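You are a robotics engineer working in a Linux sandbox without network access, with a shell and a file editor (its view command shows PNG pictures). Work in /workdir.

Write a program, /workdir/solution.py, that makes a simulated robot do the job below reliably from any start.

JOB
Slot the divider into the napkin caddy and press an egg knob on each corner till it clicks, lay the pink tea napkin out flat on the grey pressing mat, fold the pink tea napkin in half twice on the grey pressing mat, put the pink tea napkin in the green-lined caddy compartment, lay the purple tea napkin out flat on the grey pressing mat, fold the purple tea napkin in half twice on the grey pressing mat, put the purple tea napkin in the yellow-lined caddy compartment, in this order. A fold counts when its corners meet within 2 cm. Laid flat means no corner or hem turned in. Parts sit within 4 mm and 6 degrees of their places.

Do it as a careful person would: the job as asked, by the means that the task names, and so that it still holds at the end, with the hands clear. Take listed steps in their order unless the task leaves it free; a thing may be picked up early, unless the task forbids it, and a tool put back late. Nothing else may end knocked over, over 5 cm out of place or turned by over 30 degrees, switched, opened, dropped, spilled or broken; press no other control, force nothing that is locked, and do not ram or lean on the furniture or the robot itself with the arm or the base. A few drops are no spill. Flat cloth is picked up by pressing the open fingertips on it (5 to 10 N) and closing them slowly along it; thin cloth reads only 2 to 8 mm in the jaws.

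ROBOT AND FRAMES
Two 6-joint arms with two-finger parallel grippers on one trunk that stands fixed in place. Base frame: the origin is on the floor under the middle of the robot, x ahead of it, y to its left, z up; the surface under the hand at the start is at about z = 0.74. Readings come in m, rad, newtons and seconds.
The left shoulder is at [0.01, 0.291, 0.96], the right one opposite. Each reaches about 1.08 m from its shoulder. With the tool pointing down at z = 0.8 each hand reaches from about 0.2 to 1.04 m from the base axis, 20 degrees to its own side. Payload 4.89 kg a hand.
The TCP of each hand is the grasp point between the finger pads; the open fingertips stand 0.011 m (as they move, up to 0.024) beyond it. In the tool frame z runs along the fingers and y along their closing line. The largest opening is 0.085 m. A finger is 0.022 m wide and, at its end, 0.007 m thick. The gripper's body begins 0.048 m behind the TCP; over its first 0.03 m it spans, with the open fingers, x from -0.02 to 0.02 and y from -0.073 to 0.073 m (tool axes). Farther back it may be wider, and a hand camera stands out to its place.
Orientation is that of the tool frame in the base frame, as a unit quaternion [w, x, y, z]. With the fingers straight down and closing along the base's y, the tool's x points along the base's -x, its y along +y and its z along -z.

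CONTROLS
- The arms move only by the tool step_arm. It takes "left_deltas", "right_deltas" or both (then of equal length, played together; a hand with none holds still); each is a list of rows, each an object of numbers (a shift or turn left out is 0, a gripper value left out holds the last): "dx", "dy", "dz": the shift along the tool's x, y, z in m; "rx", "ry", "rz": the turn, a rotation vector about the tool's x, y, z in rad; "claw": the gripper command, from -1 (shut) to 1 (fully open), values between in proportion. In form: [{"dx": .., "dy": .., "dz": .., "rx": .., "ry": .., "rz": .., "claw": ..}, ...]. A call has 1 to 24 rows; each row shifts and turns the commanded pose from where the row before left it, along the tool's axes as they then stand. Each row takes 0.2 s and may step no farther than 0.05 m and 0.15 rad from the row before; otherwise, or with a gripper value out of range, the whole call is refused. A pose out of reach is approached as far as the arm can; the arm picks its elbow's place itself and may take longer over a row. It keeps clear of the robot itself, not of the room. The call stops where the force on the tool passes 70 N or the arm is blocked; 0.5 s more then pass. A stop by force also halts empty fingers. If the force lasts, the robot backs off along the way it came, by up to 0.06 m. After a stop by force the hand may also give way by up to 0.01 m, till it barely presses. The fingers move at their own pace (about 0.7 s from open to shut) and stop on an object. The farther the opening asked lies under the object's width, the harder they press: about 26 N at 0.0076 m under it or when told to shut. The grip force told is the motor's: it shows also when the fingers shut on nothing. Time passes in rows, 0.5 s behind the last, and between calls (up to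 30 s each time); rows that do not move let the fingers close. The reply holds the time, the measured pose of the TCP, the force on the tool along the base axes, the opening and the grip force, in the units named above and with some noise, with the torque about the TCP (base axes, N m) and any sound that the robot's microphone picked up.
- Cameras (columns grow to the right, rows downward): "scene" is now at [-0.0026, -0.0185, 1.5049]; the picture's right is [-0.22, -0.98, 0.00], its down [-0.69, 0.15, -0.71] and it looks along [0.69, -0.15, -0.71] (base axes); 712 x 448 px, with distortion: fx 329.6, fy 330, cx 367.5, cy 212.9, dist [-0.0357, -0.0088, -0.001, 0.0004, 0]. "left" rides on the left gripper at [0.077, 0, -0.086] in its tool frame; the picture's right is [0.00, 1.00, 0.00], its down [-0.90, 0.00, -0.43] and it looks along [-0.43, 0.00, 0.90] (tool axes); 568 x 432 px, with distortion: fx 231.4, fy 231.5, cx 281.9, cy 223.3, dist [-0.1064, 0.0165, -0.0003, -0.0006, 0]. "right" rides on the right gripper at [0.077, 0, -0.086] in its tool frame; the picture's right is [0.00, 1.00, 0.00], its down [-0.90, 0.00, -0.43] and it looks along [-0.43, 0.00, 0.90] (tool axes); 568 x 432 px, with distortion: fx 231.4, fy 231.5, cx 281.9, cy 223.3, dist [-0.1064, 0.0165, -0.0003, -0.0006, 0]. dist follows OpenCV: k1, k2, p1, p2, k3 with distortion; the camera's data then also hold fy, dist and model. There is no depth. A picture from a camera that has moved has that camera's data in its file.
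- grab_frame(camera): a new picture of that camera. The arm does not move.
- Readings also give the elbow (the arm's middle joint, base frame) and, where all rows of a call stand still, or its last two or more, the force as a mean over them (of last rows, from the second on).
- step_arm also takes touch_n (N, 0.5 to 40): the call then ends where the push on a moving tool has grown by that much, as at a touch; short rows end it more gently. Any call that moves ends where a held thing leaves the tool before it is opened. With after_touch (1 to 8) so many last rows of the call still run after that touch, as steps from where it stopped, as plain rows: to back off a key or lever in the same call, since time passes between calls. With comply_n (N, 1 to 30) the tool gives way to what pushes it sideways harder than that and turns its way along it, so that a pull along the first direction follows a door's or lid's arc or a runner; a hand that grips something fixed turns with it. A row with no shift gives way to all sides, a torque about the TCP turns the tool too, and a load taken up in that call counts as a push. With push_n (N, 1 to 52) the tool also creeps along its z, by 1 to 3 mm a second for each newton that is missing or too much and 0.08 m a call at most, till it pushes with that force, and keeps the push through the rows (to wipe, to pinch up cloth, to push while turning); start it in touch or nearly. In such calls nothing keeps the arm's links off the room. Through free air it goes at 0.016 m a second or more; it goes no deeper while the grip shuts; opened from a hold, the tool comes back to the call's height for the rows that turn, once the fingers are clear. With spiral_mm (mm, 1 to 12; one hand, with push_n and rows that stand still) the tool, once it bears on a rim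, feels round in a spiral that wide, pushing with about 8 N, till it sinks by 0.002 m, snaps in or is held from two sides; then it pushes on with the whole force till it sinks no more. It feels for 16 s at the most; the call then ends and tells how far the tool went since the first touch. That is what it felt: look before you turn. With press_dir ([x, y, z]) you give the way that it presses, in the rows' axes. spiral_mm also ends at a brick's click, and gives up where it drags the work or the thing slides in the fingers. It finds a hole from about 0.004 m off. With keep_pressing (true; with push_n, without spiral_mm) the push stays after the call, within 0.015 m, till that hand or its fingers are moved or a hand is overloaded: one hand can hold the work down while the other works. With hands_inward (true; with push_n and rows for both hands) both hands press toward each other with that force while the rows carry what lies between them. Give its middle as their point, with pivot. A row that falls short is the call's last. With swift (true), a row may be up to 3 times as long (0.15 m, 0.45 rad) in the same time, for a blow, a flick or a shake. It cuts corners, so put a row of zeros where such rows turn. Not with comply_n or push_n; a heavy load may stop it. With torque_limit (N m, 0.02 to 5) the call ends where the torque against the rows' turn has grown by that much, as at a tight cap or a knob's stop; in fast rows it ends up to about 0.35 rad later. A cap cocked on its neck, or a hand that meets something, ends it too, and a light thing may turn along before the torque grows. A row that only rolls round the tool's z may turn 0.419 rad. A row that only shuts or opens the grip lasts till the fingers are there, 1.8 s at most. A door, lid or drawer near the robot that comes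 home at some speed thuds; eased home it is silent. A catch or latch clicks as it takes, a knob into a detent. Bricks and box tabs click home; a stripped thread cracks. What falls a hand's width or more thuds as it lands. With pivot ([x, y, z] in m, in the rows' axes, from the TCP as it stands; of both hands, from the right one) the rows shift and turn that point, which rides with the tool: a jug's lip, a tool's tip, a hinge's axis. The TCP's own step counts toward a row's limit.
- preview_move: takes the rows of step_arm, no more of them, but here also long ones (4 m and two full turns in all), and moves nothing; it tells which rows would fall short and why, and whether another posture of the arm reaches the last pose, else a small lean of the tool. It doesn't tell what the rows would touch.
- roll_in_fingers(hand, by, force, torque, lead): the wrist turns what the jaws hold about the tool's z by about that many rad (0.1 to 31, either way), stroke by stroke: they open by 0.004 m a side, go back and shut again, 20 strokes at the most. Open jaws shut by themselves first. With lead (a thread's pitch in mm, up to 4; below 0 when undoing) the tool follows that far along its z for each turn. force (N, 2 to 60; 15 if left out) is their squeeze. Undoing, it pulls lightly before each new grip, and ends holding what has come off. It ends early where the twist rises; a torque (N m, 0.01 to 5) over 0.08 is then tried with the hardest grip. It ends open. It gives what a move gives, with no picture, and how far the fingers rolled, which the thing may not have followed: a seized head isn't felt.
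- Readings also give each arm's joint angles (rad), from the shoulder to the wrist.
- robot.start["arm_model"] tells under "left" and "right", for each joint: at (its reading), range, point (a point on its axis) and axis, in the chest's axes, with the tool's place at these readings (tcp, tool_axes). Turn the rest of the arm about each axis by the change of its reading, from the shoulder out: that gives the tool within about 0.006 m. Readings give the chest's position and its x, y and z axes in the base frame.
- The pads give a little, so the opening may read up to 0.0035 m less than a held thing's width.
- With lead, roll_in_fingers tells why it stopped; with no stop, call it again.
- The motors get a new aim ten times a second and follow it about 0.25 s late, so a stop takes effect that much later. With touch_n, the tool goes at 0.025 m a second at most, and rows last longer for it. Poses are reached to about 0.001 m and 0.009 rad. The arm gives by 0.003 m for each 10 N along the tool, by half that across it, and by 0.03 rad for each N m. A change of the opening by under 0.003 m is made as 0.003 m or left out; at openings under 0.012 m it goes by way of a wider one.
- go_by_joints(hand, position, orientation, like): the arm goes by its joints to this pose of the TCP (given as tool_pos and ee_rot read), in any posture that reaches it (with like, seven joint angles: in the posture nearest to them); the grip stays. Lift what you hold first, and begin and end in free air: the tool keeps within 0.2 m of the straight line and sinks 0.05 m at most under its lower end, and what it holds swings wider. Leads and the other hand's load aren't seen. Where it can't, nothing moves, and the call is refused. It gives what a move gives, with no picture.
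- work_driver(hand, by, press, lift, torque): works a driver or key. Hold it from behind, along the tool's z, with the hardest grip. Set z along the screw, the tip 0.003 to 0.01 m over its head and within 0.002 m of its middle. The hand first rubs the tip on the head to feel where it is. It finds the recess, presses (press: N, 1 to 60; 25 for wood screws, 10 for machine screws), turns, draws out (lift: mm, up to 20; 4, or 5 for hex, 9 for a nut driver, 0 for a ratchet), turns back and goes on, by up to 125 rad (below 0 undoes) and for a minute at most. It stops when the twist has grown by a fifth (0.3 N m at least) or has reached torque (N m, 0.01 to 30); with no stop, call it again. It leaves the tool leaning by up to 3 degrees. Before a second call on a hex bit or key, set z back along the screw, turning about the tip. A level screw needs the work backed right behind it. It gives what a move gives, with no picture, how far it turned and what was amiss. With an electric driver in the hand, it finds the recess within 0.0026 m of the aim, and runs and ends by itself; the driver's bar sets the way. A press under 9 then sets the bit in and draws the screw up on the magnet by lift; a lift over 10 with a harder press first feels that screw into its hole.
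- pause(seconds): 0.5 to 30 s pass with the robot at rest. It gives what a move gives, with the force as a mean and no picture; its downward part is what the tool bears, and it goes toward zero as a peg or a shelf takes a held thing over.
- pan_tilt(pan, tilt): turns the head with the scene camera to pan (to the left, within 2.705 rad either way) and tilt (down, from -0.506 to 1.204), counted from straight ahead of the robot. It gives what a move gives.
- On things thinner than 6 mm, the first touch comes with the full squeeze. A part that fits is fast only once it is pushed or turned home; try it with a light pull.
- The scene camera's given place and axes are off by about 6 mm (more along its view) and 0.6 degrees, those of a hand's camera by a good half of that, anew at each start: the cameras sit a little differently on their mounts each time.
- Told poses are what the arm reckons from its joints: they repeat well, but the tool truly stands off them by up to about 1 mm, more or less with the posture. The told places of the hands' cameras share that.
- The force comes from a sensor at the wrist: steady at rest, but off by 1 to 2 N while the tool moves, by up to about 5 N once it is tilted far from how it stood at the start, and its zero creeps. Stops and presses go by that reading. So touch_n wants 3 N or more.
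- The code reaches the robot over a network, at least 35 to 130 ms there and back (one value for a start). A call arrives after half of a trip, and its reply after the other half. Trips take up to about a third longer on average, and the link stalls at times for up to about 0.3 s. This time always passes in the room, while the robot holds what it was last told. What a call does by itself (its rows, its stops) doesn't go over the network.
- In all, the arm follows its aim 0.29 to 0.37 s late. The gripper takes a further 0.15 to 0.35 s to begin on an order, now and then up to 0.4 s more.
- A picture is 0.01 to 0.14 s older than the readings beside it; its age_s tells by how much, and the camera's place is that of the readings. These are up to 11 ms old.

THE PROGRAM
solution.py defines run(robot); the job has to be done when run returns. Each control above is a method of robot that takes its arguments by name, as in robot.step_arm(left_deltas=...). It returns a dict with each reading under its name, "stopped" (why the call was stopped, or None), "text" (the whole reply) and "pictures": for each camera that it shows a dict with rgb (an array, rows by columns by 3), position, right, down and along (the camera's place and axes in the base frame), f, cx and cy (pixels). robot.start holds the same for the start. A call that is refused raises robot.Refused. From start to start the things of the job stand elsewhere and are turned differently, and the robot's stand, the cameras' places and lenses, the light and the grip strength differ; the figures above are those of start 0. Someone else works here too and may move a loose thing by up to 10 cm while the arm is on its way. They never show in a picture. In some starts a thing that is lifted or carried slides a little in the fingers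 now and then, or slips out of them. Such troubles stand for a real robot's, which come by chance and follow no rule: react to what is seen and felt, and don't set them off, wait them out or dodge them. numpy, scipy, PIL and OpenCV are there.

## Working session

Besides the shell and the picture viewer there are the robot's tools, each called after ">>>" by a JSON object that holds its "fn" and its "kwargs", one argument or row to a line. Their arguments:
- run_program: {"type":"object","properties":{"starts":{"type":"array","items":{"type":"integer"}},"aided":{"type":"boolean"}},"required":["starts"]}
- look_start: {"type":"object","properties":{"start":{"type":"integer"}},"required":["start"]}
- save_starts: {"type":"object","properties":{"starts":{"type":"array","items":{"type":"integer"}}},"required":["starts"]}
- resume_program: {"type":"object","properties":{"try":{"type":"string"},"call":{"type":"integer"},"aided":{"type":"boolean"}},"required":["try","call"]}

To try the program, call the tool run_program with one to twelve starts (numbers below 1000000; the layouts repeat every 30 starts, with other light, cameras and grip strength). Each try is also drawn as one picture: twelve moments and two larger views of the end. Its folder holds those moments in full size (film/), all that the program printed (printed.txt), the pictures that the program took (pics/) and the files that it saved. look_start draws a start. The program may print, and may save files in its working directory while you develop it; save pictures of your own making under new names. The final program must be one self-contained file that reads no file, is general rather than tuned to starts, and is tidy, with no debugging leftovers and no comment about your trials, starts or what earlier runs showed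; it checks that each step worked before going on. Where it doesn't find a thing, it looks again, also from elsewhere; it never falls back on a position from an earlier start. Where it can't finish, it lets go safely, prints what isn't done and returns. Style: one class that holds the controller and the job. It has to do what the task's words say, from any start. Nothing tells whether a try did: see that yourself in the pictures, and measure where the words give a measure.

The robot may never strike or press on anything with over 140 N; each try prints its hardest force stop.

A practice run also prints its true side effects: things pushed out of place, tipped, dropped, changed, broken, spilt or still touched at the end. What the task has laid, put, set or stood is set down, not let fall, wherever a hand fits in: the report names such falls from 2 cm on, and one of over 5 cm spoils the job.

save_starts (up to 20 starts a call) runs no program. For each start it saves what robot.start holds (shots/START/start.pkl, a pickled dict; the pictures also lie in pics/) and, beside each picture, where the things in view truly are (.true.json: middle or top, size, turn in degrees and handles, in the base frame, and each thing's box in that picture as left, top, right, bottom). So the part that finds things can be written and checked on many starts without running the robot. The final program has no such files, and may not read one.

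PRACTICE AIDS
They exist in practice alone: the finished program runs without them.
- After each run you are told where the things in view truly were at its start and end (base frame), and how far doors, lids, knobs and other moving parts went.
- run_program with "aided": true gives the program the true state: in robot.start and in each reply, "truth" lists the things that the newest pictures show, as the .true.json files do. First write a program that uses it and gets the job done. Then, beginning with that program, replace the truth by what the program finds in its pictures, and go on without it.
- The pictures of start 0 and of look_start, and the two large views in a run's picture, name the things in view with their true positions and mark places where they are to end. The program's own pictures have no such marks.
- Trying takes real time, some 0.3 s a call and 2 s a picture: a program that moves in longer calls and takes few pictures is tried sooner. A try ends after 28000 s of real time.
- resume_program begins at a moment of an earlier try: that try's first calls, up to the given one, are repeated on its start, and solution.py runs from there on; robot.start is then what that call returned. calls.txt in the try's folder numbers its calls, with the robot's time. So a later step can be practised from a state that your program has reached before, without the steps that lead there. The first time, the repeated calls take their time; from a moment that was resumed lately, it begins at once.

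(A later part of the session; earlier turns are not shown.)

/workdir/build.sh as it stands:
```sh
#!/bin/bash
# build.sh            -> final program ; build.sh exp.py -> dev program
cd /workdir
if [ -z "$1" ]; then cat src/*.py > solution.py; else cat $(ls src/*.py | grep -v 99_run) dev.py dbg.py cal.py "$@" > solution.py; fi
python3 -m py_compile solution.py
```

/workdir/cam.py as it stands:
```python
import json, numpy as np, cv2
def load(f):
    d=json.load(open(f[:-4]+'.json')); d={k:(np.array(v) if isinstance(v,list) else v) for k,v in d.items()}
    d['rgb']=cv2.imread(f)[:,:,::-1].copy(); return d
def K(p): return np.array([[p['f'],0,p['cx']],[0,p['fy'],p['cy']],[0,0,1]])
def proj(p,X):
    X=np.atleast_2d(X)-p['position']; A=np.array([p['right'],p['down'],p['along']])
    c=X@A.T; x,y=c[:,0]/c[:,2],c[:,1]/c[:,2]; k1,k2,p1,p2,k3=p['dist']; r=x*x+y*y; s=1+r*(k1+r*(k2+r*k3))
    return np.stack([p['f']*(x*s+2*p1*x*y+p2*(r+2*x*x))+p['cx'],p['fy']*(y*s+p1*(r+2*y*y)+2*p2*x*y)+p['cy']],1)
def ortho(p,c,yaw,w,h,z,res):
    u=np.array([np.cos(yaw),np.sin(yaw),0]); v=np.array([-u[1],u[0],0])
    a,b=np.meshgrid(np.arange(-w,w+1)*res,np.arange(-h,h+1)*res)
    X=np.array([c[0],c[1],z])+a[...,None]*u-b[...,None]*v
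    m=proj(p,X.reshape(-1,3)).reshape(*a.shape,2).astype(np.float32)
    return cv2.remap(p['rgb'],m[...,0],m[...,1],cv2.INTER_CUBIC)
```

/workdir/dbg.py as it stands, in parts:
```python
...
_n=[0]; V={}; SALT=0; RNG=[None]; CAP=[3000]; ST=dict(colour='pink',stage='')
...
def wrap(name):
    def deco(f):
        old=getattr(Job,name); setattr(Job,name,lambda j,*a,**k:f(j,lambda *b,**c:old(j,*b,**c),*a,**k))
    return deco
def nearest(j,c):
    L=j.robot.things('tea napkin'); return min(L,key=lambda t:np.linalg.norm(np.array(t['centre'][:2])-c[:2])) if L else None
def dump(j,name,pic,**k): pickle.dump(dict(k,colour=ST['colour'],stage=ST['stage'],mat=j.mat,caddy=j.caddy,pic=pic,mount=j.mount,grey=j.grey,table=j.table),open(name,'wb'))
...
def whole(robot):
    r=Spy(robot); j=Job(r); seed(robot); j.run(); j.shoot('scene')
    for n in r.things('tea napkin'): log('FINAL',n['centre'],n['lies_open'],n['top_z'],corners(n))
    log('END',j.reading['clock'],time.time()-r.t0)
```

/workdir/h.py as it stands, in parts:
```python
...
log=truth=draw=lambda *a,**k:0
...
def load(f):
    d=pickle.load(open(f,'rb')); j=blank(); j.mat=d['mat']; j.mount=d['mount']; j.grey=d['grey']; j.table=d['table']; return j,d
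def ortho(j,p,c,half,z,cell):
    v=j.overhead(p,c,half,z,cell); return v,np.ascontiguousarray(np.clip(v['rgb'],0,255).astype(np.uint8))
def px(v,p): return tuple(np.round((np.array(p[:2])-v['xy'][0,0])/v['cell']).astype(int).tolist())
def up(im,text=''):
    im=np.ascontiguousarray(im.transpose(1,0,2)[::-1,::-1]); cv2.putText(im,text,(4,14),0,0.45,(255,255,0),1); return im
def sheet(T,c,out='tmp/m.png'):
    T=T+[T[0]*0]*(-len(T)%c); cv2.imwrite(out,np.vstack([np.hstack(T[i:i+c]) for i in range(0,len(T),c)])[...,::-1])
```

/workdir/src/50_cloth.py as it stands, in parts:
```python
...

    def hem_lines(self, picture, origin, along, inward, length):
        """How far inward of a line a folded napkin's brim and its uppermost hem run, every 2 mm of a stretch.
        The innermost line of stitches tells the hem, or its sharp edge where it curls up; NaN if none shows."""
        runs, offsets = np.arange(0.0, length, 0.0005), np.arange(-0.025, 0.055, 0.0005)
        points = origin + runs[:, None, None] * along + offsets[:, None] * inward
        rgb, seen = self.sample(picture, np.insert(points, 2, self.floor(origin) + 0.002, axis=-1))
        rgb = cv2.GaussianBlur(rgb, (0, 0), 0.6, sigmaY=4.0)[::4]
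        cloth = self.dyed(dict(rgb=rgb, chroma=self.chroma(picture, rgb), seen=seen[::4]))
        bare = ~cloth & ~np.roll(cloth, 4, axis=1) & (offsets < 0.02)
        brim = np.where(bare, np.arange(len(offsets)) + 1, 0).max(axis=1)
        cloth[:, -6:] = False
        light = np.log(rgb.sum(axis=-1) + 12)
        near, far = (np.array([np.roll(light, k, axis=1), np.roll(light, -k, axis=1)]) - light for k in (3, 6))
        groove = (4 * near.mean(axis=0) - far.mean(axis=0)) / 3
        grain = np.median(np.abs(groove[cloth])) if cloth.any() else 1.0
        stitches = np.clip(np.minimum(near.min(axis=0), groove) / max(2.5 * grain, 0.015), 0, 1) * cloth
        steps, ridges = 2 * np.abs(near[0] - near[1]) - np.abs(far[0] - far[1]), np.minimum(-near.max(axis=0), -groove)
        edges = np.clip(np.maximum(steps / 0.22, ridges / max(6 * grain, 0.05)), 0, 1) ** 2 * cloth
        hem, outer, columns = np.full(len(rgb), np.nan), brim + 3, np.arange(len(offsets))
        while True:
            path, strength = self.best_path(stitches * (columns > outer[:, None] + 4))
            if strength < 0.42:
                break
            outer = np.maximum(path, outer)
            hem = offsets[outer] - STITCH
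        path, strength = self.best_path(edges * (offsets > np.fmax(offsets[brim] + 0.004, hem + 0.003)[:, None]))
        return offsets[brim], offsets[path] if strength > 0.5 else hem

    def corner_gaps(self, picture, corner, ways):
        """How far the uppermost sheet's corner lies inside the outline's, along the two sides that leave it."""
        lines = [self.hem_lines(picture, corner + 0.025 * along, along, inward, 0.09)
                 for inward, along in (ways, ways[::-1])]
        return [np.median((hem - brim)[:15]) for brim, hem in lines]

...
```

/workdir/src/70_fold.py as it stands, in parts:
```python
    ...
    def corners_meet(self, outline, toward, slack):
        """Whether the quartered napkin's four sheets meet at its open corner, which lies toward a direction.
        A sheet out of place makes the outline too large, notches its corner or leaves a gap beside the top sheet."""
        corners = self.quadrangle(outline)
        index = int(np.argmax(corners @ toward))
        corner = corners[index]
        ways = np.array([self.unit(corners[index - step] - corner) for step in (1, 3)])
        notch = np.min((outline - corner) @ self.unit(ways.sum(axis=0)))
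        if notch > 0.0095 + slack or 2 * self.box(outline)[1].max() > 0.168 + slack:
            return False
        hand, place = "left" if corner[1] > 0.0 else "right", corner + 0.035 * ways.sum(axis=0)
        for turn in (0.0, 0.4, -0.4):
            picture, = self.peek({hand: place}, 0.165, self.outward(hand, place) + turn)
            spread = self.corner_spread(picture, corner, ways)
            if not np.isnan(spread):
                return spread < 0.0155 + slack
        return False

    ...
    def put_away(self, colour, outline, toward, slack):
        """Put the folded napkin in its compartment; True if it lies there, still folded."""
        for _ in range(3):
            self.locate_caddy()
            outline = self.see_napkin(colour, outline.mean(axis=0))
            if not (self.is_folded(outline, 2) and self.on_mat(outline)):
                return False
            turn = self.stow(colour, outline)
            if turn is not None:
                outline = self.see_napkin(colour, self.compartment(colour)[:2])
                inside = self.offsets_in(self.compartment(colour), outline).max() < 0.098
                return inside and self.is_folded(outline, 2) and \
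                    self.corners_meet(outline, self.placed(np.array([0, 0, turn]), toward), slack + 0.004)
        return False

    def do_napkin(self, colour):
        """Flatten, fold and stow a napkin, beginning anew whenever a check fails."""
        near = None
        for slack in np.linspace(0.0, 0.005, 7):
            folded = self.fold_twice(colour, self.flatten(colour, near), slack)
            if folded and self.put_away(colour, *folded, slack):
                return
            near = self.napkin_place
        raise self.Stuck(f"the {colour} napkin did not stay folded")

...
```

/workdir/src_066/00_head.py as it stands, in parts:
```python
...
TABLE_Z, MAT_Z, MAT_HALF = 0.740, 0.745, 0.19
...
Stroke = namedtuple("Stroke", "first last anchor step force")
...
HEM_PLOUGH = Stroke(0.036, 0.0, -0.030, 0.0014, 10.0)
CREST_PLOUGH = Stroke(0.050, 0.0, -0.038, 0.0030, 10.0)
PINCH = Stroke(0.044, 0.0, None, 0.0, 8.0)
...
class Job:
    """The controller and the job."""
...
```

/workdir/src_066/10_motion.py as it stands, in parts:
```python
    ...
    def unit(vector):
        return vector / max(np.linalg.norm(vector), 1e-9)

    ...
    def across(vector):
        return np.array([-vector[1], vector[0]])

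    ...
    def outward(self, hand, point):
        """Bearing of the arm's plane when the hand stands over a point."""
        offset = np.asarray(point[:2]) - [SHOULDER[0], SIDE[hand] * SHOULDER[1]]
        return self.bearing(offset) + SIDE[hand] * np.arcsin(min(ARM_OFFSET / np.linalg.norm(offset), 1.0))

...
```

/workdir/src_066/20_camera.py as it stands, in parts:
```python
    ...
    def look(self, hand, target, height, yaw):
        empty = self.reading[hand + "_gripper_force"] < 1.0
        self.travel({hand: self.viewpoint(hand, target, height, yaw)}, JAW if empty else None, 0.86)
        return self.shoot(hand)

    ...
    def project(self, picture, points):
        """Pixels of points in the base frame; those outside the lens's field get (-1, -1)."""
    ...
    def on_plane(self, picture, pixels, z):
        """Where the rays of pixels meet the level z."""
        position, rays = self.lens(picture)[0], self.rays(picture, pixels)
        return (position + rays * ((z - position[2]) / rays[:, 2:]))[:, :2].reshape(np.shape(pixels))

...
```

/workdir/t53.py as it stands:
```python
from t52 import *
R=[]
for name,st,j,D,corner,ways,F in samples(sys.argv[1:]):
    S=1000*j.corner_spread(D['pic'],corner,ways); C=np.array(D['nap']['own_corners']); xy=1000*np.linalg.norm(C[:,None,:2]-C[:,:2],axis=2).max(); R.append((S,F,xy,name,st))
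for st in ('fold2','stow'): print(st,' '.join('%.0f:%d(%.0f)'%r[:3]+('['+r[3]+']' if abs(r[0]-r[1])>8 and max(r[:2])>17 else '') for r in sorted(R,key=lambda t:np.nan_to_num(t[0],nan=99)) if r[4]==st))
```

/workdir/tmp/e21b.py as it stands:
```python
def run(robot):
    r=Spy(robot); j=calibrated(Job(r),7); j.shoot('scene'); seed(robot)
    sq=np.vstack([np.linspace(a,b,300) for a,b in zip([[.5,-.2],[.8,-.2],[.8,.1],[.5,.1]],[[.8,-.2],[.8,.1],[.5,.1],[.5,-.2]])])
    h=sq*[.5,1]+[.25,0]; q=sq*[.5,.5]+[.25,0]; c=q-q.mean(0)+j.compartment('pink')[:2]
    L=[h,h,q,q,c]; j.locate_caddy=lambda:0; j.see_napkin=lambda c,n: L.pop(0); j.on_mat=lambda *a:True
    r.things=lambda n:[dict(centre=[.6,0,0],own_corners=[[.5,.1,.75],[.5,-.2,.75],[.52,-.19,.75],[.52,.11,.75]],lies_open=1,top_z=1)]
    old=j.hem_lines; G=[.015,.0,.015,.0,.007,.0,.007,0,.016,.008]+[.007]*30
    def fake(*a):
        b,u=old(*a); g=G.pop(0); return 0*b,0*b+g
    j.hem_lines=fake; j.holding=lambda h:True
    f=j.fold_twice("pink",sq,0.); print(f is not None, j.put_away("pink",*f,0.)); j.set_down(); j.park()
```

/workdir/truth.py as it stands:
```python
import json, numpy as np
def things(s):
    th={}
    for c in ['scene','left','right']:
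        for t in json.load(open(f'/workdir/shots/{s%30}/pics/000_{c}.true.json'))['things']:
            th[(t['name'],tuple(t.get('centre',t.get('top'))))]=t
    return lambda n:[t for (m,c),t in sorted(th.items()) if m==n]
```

```bash
cd /workdir; grep -E '^(SEE|PEEK|GAPS|NUDGE|HEM|BITE)' runs/058_start102/log.txt | grep -vE 'flat' | cut -c1-100 | sed 's/\] \[0\..*//' | head -56; python3 mont.py 2>&1 | head -3; cat mont.py
```

```text
BITE fold1 True 2 pinch 44 [(2.0, 45), (1.5, 45)]
SEE 7 pink fold1 0.49 0.5 box [309, 153] top 0.769 PAIRS [[6, 5, 8], [-6, 8, 0]]
PEEK 9 square PAIRS [[6, 5, 8], [-6, 8, 0]]
GAPS [3, 1
GAPS [-1, 6
NUDGE 2 [[4, -6], [8, -6]]
PEEK 11 square PAIRS [[6, 1, 7], [1, 3, 1]]
GAPS [0, -1
GAPS [3, 1
NUDGE 2 [[8, -2], [4, -2]]
PEEK 13 square PAIRS [[5, 0, 7], [4, 3, 1]]
GAPS [3, 0
GAPS [29, 1
NUDGE 2 [[5, -2], [-24, -1]]
PEEK 15 square PAIRS [[6, 3, 7], [-13, 7, 0]]
GAPS [3, 0
GAPS [-1, 4
SEE 16 pink square 0.50 0.49 box [310, 160] top 0.773 PAIRS [[6, 3, 7], [-13, 7, 0]]
PEEK 17 fold2 PAIRS [[6, 3, 7], [-13, 7, 0]]
HEM 0 2 25
NUDGE 1 [[-17, 1]]
PEEK 18 fold2 PAIRS [[-6, 4, 6], [-14, 6, 0]]
HEM 0 -6 17
NUDGE 1 [[-16, 1]]
PEEK 19 fold2 PAIRS [[-19, 4, 2], [-15, 6, 0]]
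HEM 0 -12 23
BITE fold2 True 2 pinch 58 [(1.5, 44), (2.7, 16)]
SEE 20 pink fold2 0.29 0.29 box [170, 164] top 0.771 FOUR 37 [[-9, 16, -1], [-7, 18, 0], [6, -17, 2]
BITE fold1 True 2 pinch 44 [(2.0, 45), (2.0, 10)]
SEE 30 pink fold1 0.51 0.5 box [318, 159] top 0.769 PAIRS [[-3, -17, 3], [34, 10, 5]]
PEEK 32 square PAIRS [[-3, -17, 3], [34, 10, 5]]
GAPS [-2, 14
GAPS [0, -1
NUDGE 2 [[11, 15], [18, 15]]
PEEK 34 square PAIRS [[0, -9, 5], [20, 2, 1]]
GAPS [-3, 1
GAPS [1, -1
NUDGE 2 [[11, 1], [7, 1]]
PEEK 36 square PAIRS [[7, -7, 4], [15, 2, 1]]
GAPS [-2, 1
GAPS [6, -1
NUDGE 2 [[10, 2], [1, 2]]
PEEK 38 square PAIRS [[7, -6, 3], [14, 2, 1]]
GAPS [-1, 1
GAPS [7, -1
SEE 39 pink square 0.47 0.45 box [312, 156] top 0.771 PAIRS [[7, -6, 3], [14, 2, 1]]
PEEK 40 fold2 PAIRS [[7, -6, 3], [14, 2, 1]]
HEM 0 3 39
NUDGE 1 [[-28, 4]]
PEEK 41 fold2 PAIRS [[1, -3, 3], [17, 4, 4]]
HEM 0 -9 20
NUDGE 1 [[-21, 3]]
PEEK 42 fold2 PAIRS [[1, -3, 3], [16, 4, 4]]
HEM 0 -15 8
BITE fold2 False 2 pinch 58 [(2.0, 44), (0.0, 34)]
BITE fold1 True 2 pinch 44 [(2.0, 45), (2.0, 17)]
Traceback (most recent call last):
  File "/workdir/mont.py", line 3, in <module>
    out, cols, sc = sys.argv[1], int(sys.argv[2]), float(sys.argv[3])
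import sys, cv2, numpy as np
# usage: mont.py out cols scale files...
out, cols, sc = sys.argv[1], int(sys.argv[2]), float(sys.argv[3])
ims=[]
for f in sys.argv[4:]:
    crop=None
    if ':' in f:
        f,c=f.split(':'); crop=[int(x) for x in c.split(',')]
    im=cv2.imread(f)
    if crop: im=im[crop[1]:crop[3],crop[0]:crop[2]]
    im=cv2.resize(im,None,fx=sc,fy=sc,interpolation=cv2.INTER_CUBIC if sc>1 else cv2.INTER_AREA)
    cv2.putText(im,f.split('/')[-1][:-4],(4,14),0,0.5,(0,255,255),1)
    ims.append(im)
H=max(i.shape[0] for i in ims); W=max(i.shape[1] for i in ims)
rows=(len(ims)+cols-1)//cols
M=np.zeros((H*rows,W*cols,3),np.uint8)
for k,i in enumerate(ims):
    M[k//cols*H:k//cols*H+i.shape[0],k%cols*W:k%cols*W+i.shape[1]]=i
cv2.imwrite(out,M)
```

```bash
cd /workdir; cat > t54.py <<'E'
from h import *
T=[]
for a in sys.argv[2:]:
    s,n=a.split('/'); d='runs/%s_start%s'%(sys.argv[1],s); j,D=load(d+'/c%02d.pkl'%int(n)); j.caddy=D['caddy']
    v,im=ortho(j,D['pic'],D['place'],.08,MAT_Z+.002,.0004); im=np.clip((im-np.percentile(im,1))*1.15,0,255).astype(np.uint8)
    for p in D['nap']['own_corners']: cv2.circle(im,px(v,j.on_plane(D['pic'],j.project(D['pic'],np.array(p)),MAT_Z+.002)),4,(255,255,255),1)
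    T.append(up(im,a))
sheet(T,4)
E
python3 t54.py 058 102/8 102/12 102/13 102/17 102/31 102/37 102/40 102/42 91/53 91/57 91/33 91/37
```

```text
(no output)
```

View /workdir/tmp/m.png

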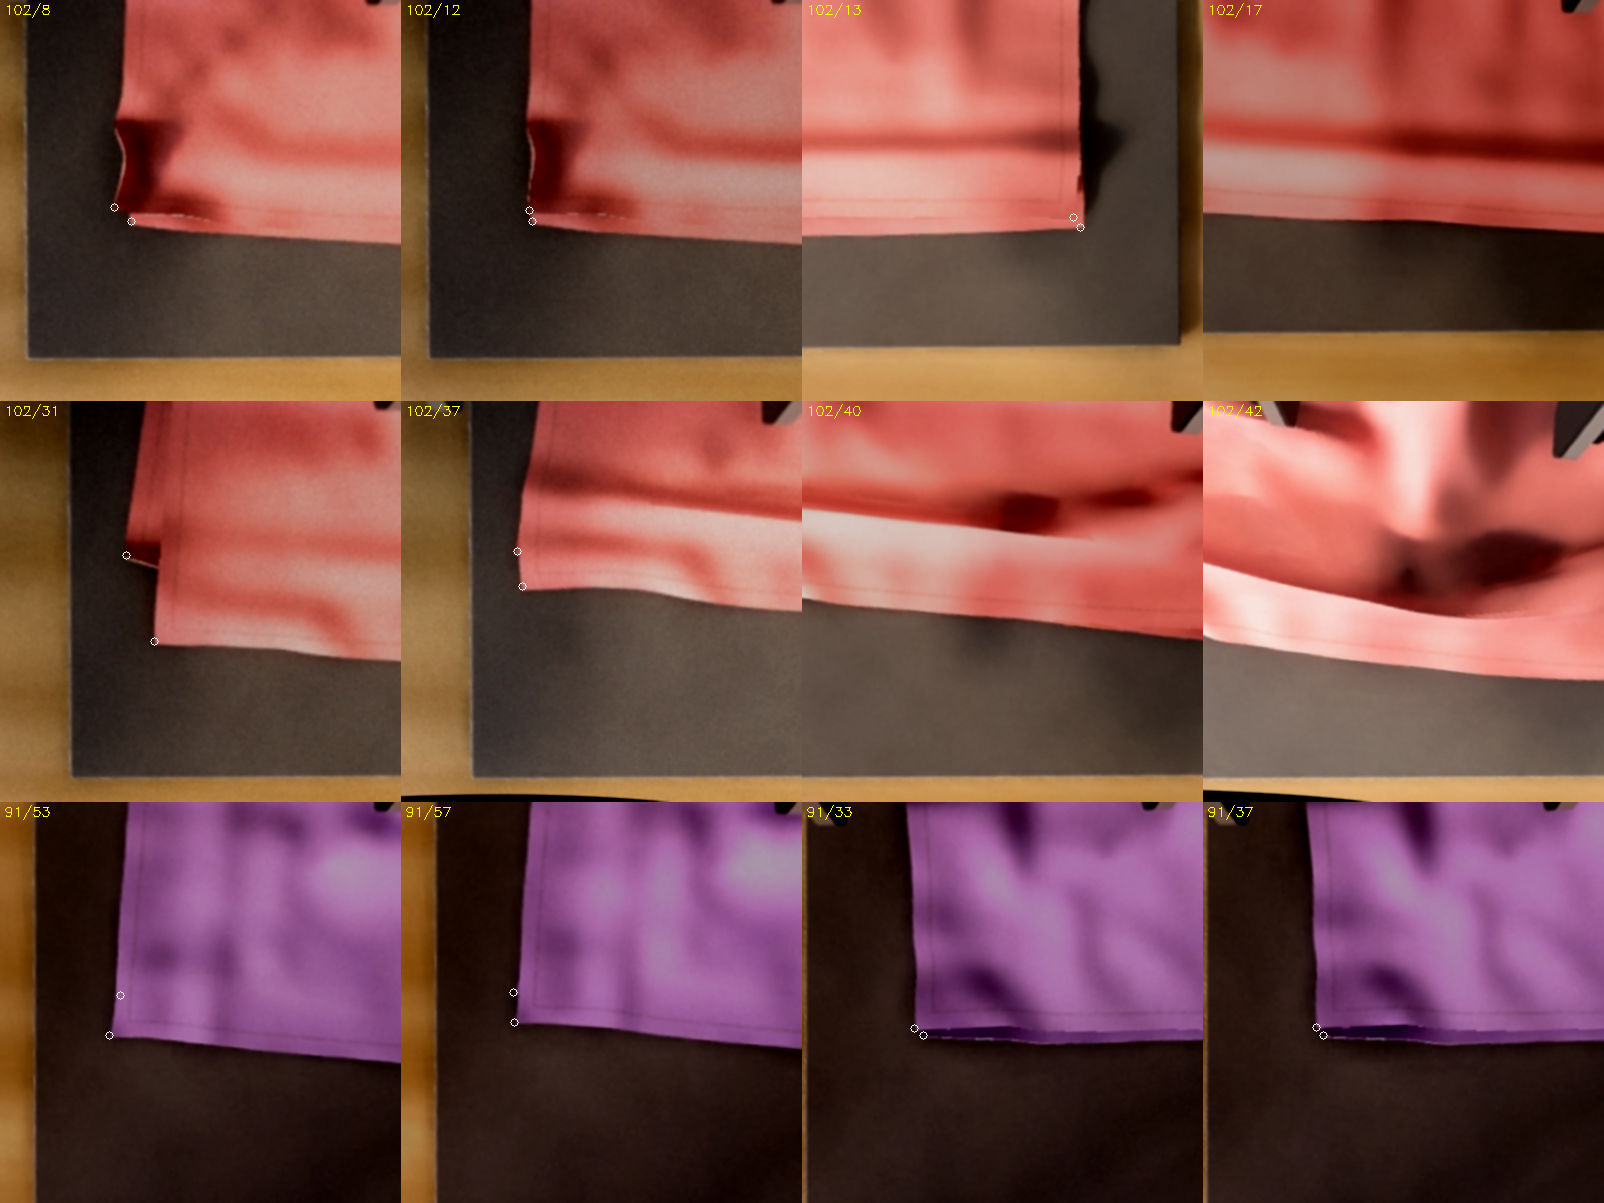

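```bash
cd /workdir; cat > t55.py <<'E'
from h import *
import re,inspect,textwrap
src=open('src/50_cloth.py').read(); body=textwrap.dedent(src[src.index('    def hem_lines'):src.index('    def corner_gaps')])
def variant(*subs):
    b=body
    for a,c in subs: assert a in b,a; b=b.replace(a,c)
    ns={}; exec(b,globals(),ns); return ns['hem_lines']
VS=[variant(), variant(("2 * np.abs(near[0] - near[1]) - np.abs(far[0] - far[1])","3 * np.abs(near[0] - near[1]) - 2 * np.abs(far[0] - far[1])"),("steps / 0.22","steps / 0.2")),
  variant(("2 * np.abs(near[0] - near[1]) - np.abs(far[0] - far[1])","3 * np.abs(near[0] - near[1]) - 2 * np.abs(far[0] - far[1])"),("steps / 0.22","steps / 0.2"),("(4 * near.mean(axis=0) - far.mean(axis=0)) / 3","(3 * near.mean(axis=0) - far.mean(axis=0)) / 2"))]
n=0
for d in sorted(glob.glob('runs/058_start*')):
    L=[l for l in open(d+'/log.txt') if not l.startswith('  .')]
    for i,l in enumerate(L):
        if not l.startswith('PEEK'): continue
        k=int(l.split()[1]); jobs=[]
        if 'square' in l:
            for o in (0,1):
                g=L[i+1+o]; q=np.array(eval(g[g.index('] [')+2:])); jobs.append((k-1+o,q[:2],q[2:].reshape(2,2)))
        elif L[i+1].startswith('HEM'): jobs.append((k,None,None))
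        for k,corner,ways in jobs:
            j,D=load(d+'/c%02d.pkl'%k); j.caddy=D['caddy']; R=[]
            for v in VS:
                Job.hem_lines=v
                if corner is not None: R.append(j.corner_gaps(D['pic'],corner,ways))
                else:
                    ahead=j.unit(-np.array(D['pic']['down'][:2])); left=j.across(ahead); hem=D['place']-.01*ahead
                    b,u=np.median(np.array(j.hem_lines(D['pic'],hem-.034*left,left,ahead,.068))[:,np.r_[:9,-9:0]],axis=1); R.append([u-b])
            R=np.nan_to_num(1000*np.array(R),nan=99).round(); n+=1
            if np.ptp(R,axis=0).max()>2.5 or (corner is None and R.max()>16): print(d[14:],k,R.tolist(),l[l.index('PAIRS'):].strip() if 'PAIRS' in l else '')
print(n)
E
python3 t55.py
```

```text
100 10 [[42.0], [42.0], [42.0]] PAIRS [[9, 12, 3], [16, 3, 4]]
100 27 [[43.0], [43.0], [43.0]] PAIRS [[10, 4, 2], [19, 6, 3]]
100 39 [[0.0, 8.0], [0.0, 8.0], [-3.0, 8.0]] PAIRS [[27, -14, 6], [-7, -22, 5]]
100 44 [[42.0], [42.0], [42.0]] PAIRS [[7, 0, 7], [1, -8, 6]]
101 12 [[43.0], [43.0], [43.0]] PAIRS [[-7, -4, 3], [6, 5, 3]]
101 27 [[8.0, 0.0], [12.0, 0.0], [12.0, 0.0]] PAIRS [[10, -7, 5], [5, -2, 0]]
101 29 [[42.0], [42.0], [42.0]] PAIRS [[10, -7, 5], [5, -2, 0]]
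101 48 [[42.0], [43.0], [43.0]] PAIRS [[-8, 5, 4], [8, -12, 8]]
102 13 [[29.0, 1.0], [29.0, 1.0], [5.0, 1.0]] PAIRS [[5, 0, 7], [4, 3, 1]]
102 17 [[43.0], [43.0], [43.0]] PAIRS [[6, 3, 7], [-13, 7, 0]]
102 18 [[51.0], [51.0], [51.0]] PAIRS [[-6, 4, 6], [-14, 6, 0]]
102 19 [[57.0], [57.0], [57.0]] PAIRS [[-19, 4, 2], [-15, 6, 0]]
102 40 [[99.0], [99.0], [99.0]] PAIRS [[7, -6, 3], [14, 2, 1]]
102 41 [[54.0], [54.0], [54.0]] PAIRS [[1, -3, 3], [17, 4, 4]]
102 42 [[60.0], [60.0], [60.0]] PAIRS [[1, -3, 3], [16, 4, 4]]
102 55 [[19.0], [19.0], [19.0]] PAIRS [[13, -4, 1], [-4, -4, 3]]
102 56 [[18.0], [18.0], [18.0]] PAIRS [[11, -3, 1], [-4, -4, 3]]
91 12 [[42.0], [42.0], [42.0]] PAIRS [[10, 5, 3], [5, -5, 9]]
91 40 [[99.0], [99.0], [99.0]] PAIRS [[-6, -8, 1], [-3, -3, 1]]
91 41 [[99.0], [99.0], [99.0]] PAIRS [[-8, -7, 3], [2, 1, 0]]
91 42 [[99.0], [99.0], [99.0]] PAIRS [[-8, -7, 3], [2, 1, 0]]
91 62 [[41.0], [41.0], [41.0]] PAIRS [[10, -1, 7], [-11, -1, 3]]
91 63 [[19.0], [19.0], [19.0]] PAIRS [[9, 0, 7], [-11, -2, 3]]
92 18 [[43.0], [43.0], [43.0]] PAIRS [[-8, -3, 6], [-5, 1, 8]]
92 19 [[43.0], [43.0], [43.0]] PAIRS [[-9, -3, 5], [-5, 3, 4]]
92 36 [[42.0], [42.0], [42.0]] PAIRS [[7, -3, 5], [6, -3, 8]]
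92 61 [[43.0], [43.0], [43.0]] PAIRS [[-4, -3, 8], [5, 1, 2]]
92 62 [[43.0], [43.0], [43.0]] PAIRS [[-4, -3, 8], [4, 3, 3]]
93 13 [[45.0], [45.0], [45.0]] PAIRS [[19, 0, 6], [6, 2, 7]]
93 32 [[44.0], [44.0], [44.0]] PAIRS [[12, 2, 15], [17, 0, 12]]
95 13 [[99.0], [99.0], [99.0]] PAIRS [[-5, -1, 1], [9, 0, 9]]
95 35 [[99.0], [99.0], [99.0]] PAIRS [[-4, 1, 1], [11, 2, 1]]
95 56 [[41.0], [41.0], [41.0]] PAIRS [[6, 1, 7], [9, 0, 10]]
95 57 [[41.0], [41.0], [41.0]] PAIRS [[3, -1, 8], [8, 1, 10]]
96 14 [[42.0], [42.0], [42.0]] PAIRS [[4, 2, 4], [10, -6, 5]]
96 30 [[42.0], [42.0], [42.0]] PAIRS [[9, 2, 6], [9, 6, 3]]
98 14 [[42.0], [42.0], [42.0]] PAIRS [[6, -4, 0], [8, 2, 2]]
98 32 [[42.0], [42.0], [42.0]] PAIRS [[8, -3, 4], [5, -5, 5]]
98 33 [[42.0], [42.0], [42.0]] PAIRS [[7, -3, 4], [5, -6, 5]]
99 15 [[42.0], [42.0], [42.0]] PAIRS [[3, -3, 3], [1, 3, 3]]
99 36 [[99.0], [99.0], [99.0]] PAIRS [[-6, -1, 1], [5, 6, 5]]
99 49 [[5.0, 6.0], [5.0, 14.0], [5.0, 14.0]] PAIRS [[26, 12, 0], [-1, 18, 10]]
99 55 [[42.0], [42.0], [42.0]] PAIRS [[8, -2, 4], [3, 6, 6]]
169
```

```bash
cd /workdir; sed -i "s/ahead=j.unit(-np.array(D\['pic'\]\['down'\]\[:2\]));/ahead=j.across(j.unit(np.array(D['pic']['right'][:2]))); ahead*=np.sign(ahead[0]);/" t55.py; python3 t55.py
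```

```text
100 39 [[0.0, 8.0], [0.0, 8.0], [-3.0, 8.0]] PAIRS [[27, -14, 6], [-7, -22, 5]]
101 27 [[8.0, 0.0], [12.0, 0.0], [12.0, 0.0]] PAIRS [[10, -7, 5], [5, -2, 0]]
102 13 [[29.0, 1.0], [29.0, 1.0], [5.0, 1.0]] PAIRS [[5, 0, 7], [4, 3, 1]]
102 17 [[24.0], [24.0], [0.0]] PAIRS [[6, 3, 7], [-13, 7, 0]]
102 18 [[23.0], [23.0], [23.0]] PAIRS [[-6, 4, 6], [-14, 6, 0]]
102 19 [[35.0], [20.0], [22.0]] PAIRS [[-19, 4, 2], [-15, 6, 0]]
102 40 [[35.0], [35.0], [35.0]] PAIRS [[7, -6, 3], [14, 2, 1]]
102 41 [[29.0], [28.0], [28.0]] PAIRS [[1, -3, 3], [17, 4, 4]]
102 42 [[23.0], [23.0], [23.0]] PAIRS [[1, -3, 3], [16, 4, 4]]
99 49 [[5.0, 6.0], [5.0, 14.0], [5.0, 14.0]] PAIRS [[26, 12, 0], [-1, 18, 10]]
169
```

```bash
cd /workdir; python3 - <<'E'
p='src/50_cloth.py'; s=open(p).read()
s=s.replace("groove = (4 * near.mean(axis=0) - far.mean(axis=0)) / 3","groove = (3 * near.mean(axis=0) - far.mean(axis=0)) / 2")
s=s.replace("steps, ridges = 2 * np.abs(near[0] - near[1]) - np.abs(far[0] - far[1]), np.minimum(-near.max(axis=0), -groove)","steps = 3 * np.abs(near[0] - near[1]) - 2 * np.abs(far[0] - far[1])\n        ridges = np.minimum(-near.max(axis=0), -groove)")
s=s.replace("steps / 0.22","steps / 0.2")
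open(p,'w').write(s)
E
python3 t53.py 058; grep -n "def viewpoint" -A22 src/20_camera.py; grep -n "def travel" -A24 src/10_motion.py
```

```text
fold2 0:11(9) 1:25(26)[058_99/57] 3:13(12) 3:13(10) 4:12(11) 7:22(15)[058_93/34] 7:19(20)[058_101/14] 7:16(16) 8:13(13) 8:11(11) 8:19(20)[058_96/16] 9:15(16) 10:20(21)[058_98/35] 10:17(15) 11:14(11) 11:22(17)[058_100/12] 15:18(19) 17:26(22)[058_102/58] 17:18(17) 19:19(19) 28:25(26)
stow 4:12(9) 10:14(13) 12:25(19)[058_93/37] 12:15(15) 12:17(15) 13:17(17) 13:14(13) 15:19(19) 16:16(16) 17:20(21) 17:18(17) 18:19(18) 19:22(22) 20:22(21) 21:26(26) 22:22(21) 35:32(32)
9:    def viewpoint(self, hand, target, height, yaw):
10-        """A pose from which the hand's camera sees a point clear of the fingers."""
11-        for back in np.arange(0.0, 0.5, 0.01):
12-            offset = back * self.heading(self.outward(hand, target))
13-            lean = np.arctan2(offset @ self.heading(yaw), height) - 0.14
14-            lens = np.append(np.asarray(target[:2]) - offset, MAT_Z + height)
15-            pose = np.array([*(lens - self.rotation(yaw, lean).apply(HAND_CAMERA)), yaw, lean, 0.0])
16-            if self.reachable(hand, pose):
17-                break
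18-        return pose
19-
20-    def look(self, hand, target, height, yaw):
21-        empty = self.reading[hand + "_gripper_force"] < 1.0
22-        self.travel({hand: self.viewpoint(hand, target, height, yaw)}, JAW if empty else None, 0.86)
23-        return self.shoot(hand)
24-
25-    def lens(self, picture):
26-        """The camera's place and axes (rows: right, down, along), with its mount's error taken out."""
27-        axes = np.array([picture["right"], picture["down"], picture["along"]])
28-        error = self.mount[picture["name"]]
29-        return picture["position"] + error[:3] @ axes, Rotation.from_rotvec(error[3:]).as_matrix() @ axes
30-
31-    def project(self, picture, points):
189:    def travel(self, goals, jaws=None, clearance=0.90):
190-        return self.move(self.routes(goals, clearance), jaws, rest=1)
191-
192-    def parking(self, hand):
193-        return self.posed((0.46, SIDE[hand] * 0.56), 1.08, 0.0)
194-
195-    def park(self, hands=HANDS):
196-        away = {hand: self.parking(hand) for hand in hands
197-                if np.linalg.norm(self.pose[hand] - self.parking(hand)) > 0.02}
198-        if away:
199-            self.travel(away)
200-
```

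```bash
cd /workdir; python3 - <<'E'
p='src/00_head.py'; s=open(p).read()
s=s.replace("CREST_PLOUGH = Stroke(0.050, 0.0, -0.038, 0.0030, 10.0)","CREST_PLOUGH = Stroke(0.030, 0.0, -0.020, 0.0030, 16.0)")
open(p,'w').write(s)
p='src/70_fold.py'; s=open(p).read()
s=s.replace("return spread < 0.0155 + slack","return spread < 0.016 + slack").replace("toward), slack + 0.004)","toward), slack)").replace("np.linspace(0.0, 0.005, 7)","np.linspace(0.0, 0.004, 8)")
open(p,'w').write(s)
E
cat > e37.py <<'E'
CAP[0]=2700
@wrap('corner_spread')
def _(j,f,picture,corner,ways):
    r=f(picture,corner,ways)
    if ST['stage']=='stow':
        d=j.unit(ways.sum(0)); P=[picture]
        for s in (-.075,.075):
            place=corner+s*d; P.append(j.look('right',place,.19,j.outward('right',place)))
        dump(j,'s%02d.pkl'%_n[0],P,corner=corner,ways=ways,nap=nearest(j,corner))
    return r
def run(robot): whole(robot)
E
sed -i 's/j.hem_lines=fake;/j.hem_lines=fake; j.blobs=lambda v,m,*a:[np.pad(np.ones((50,50),bool),20)];/' tmp/e21b.py; ./build.sh e34.py tmp/e21b.py && python3 fake.py 7 2>&1 | tail -5; tail -5 /tmp/log.txt | cut -c1-200; ./build.sh e37.py
```

```text
                      ~~~~~~~~~~~~~~~~~~~~~~~~~~~~~~~~~~~~~~~~~~~~~^^^^^^^^^^^^^^^^^^^^^^^^
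  File "/workdir/solution.py", line 1815, in run
    f=j.fold_twice("pink",sq,0.); print(f is not None, j.put_away("pink",*f,0.)); j.set_down(); j.park()
                                                       ~~~~~~~~~~^^^^^^^^^^^^^^
TypeError: Value after * must be an iterable, not NoneType
  . t=0.0/0 n17 l 0.4600 0.5600 1.0800 f+0.0+0.0+0.0 o15.0 g0  ['']
  . t=0.0/0 n14 r 0.5938 -0.0392 0.8141 f+0.0+0.0+0.0 o85.0 g0  ['']
PEEK 7 fold2 PAIRS [[20, 10, 0], [20, 10, 0]]
GAPS [39, 0] [0.5, -0.1, 0.0, 1.0, 1.0, -0.0]
STEP corners_meet fold2 False
```

```bash
cd /workdir; sed -i 's/j.hem_lines=fake;/cs=j.corner_spread; j.corner_spread=lambda *a: 0*cs(*a); j.hem_lines=fake;/' tmp/e21b.py; ./build.sh e37.py tmp/e21b.py && python3 fake.py 7 2>&1 | tail -3; grep -v '^  \.' /tmp/log.txt | tail -4 | cut -c1-200; ./build.sh e37.py; tail -3 solution.py
```

```text
True True
STEP stow True t=0/0 {}
PEEK 8 stow PAIRS [[20, 10, 0], [20, 10, 0]]
GAPS [0, 0] [0.7231, -0.3102, 1.0, -0.0, 0.0, -1.0]
STEP corners_meet stow True
        dump(j,'s%02d.pkl'%_n[0],P,corner=corner,ways=ways,nap=nearest(j,corner))
    return r
def run(robot): whole(robot)
```

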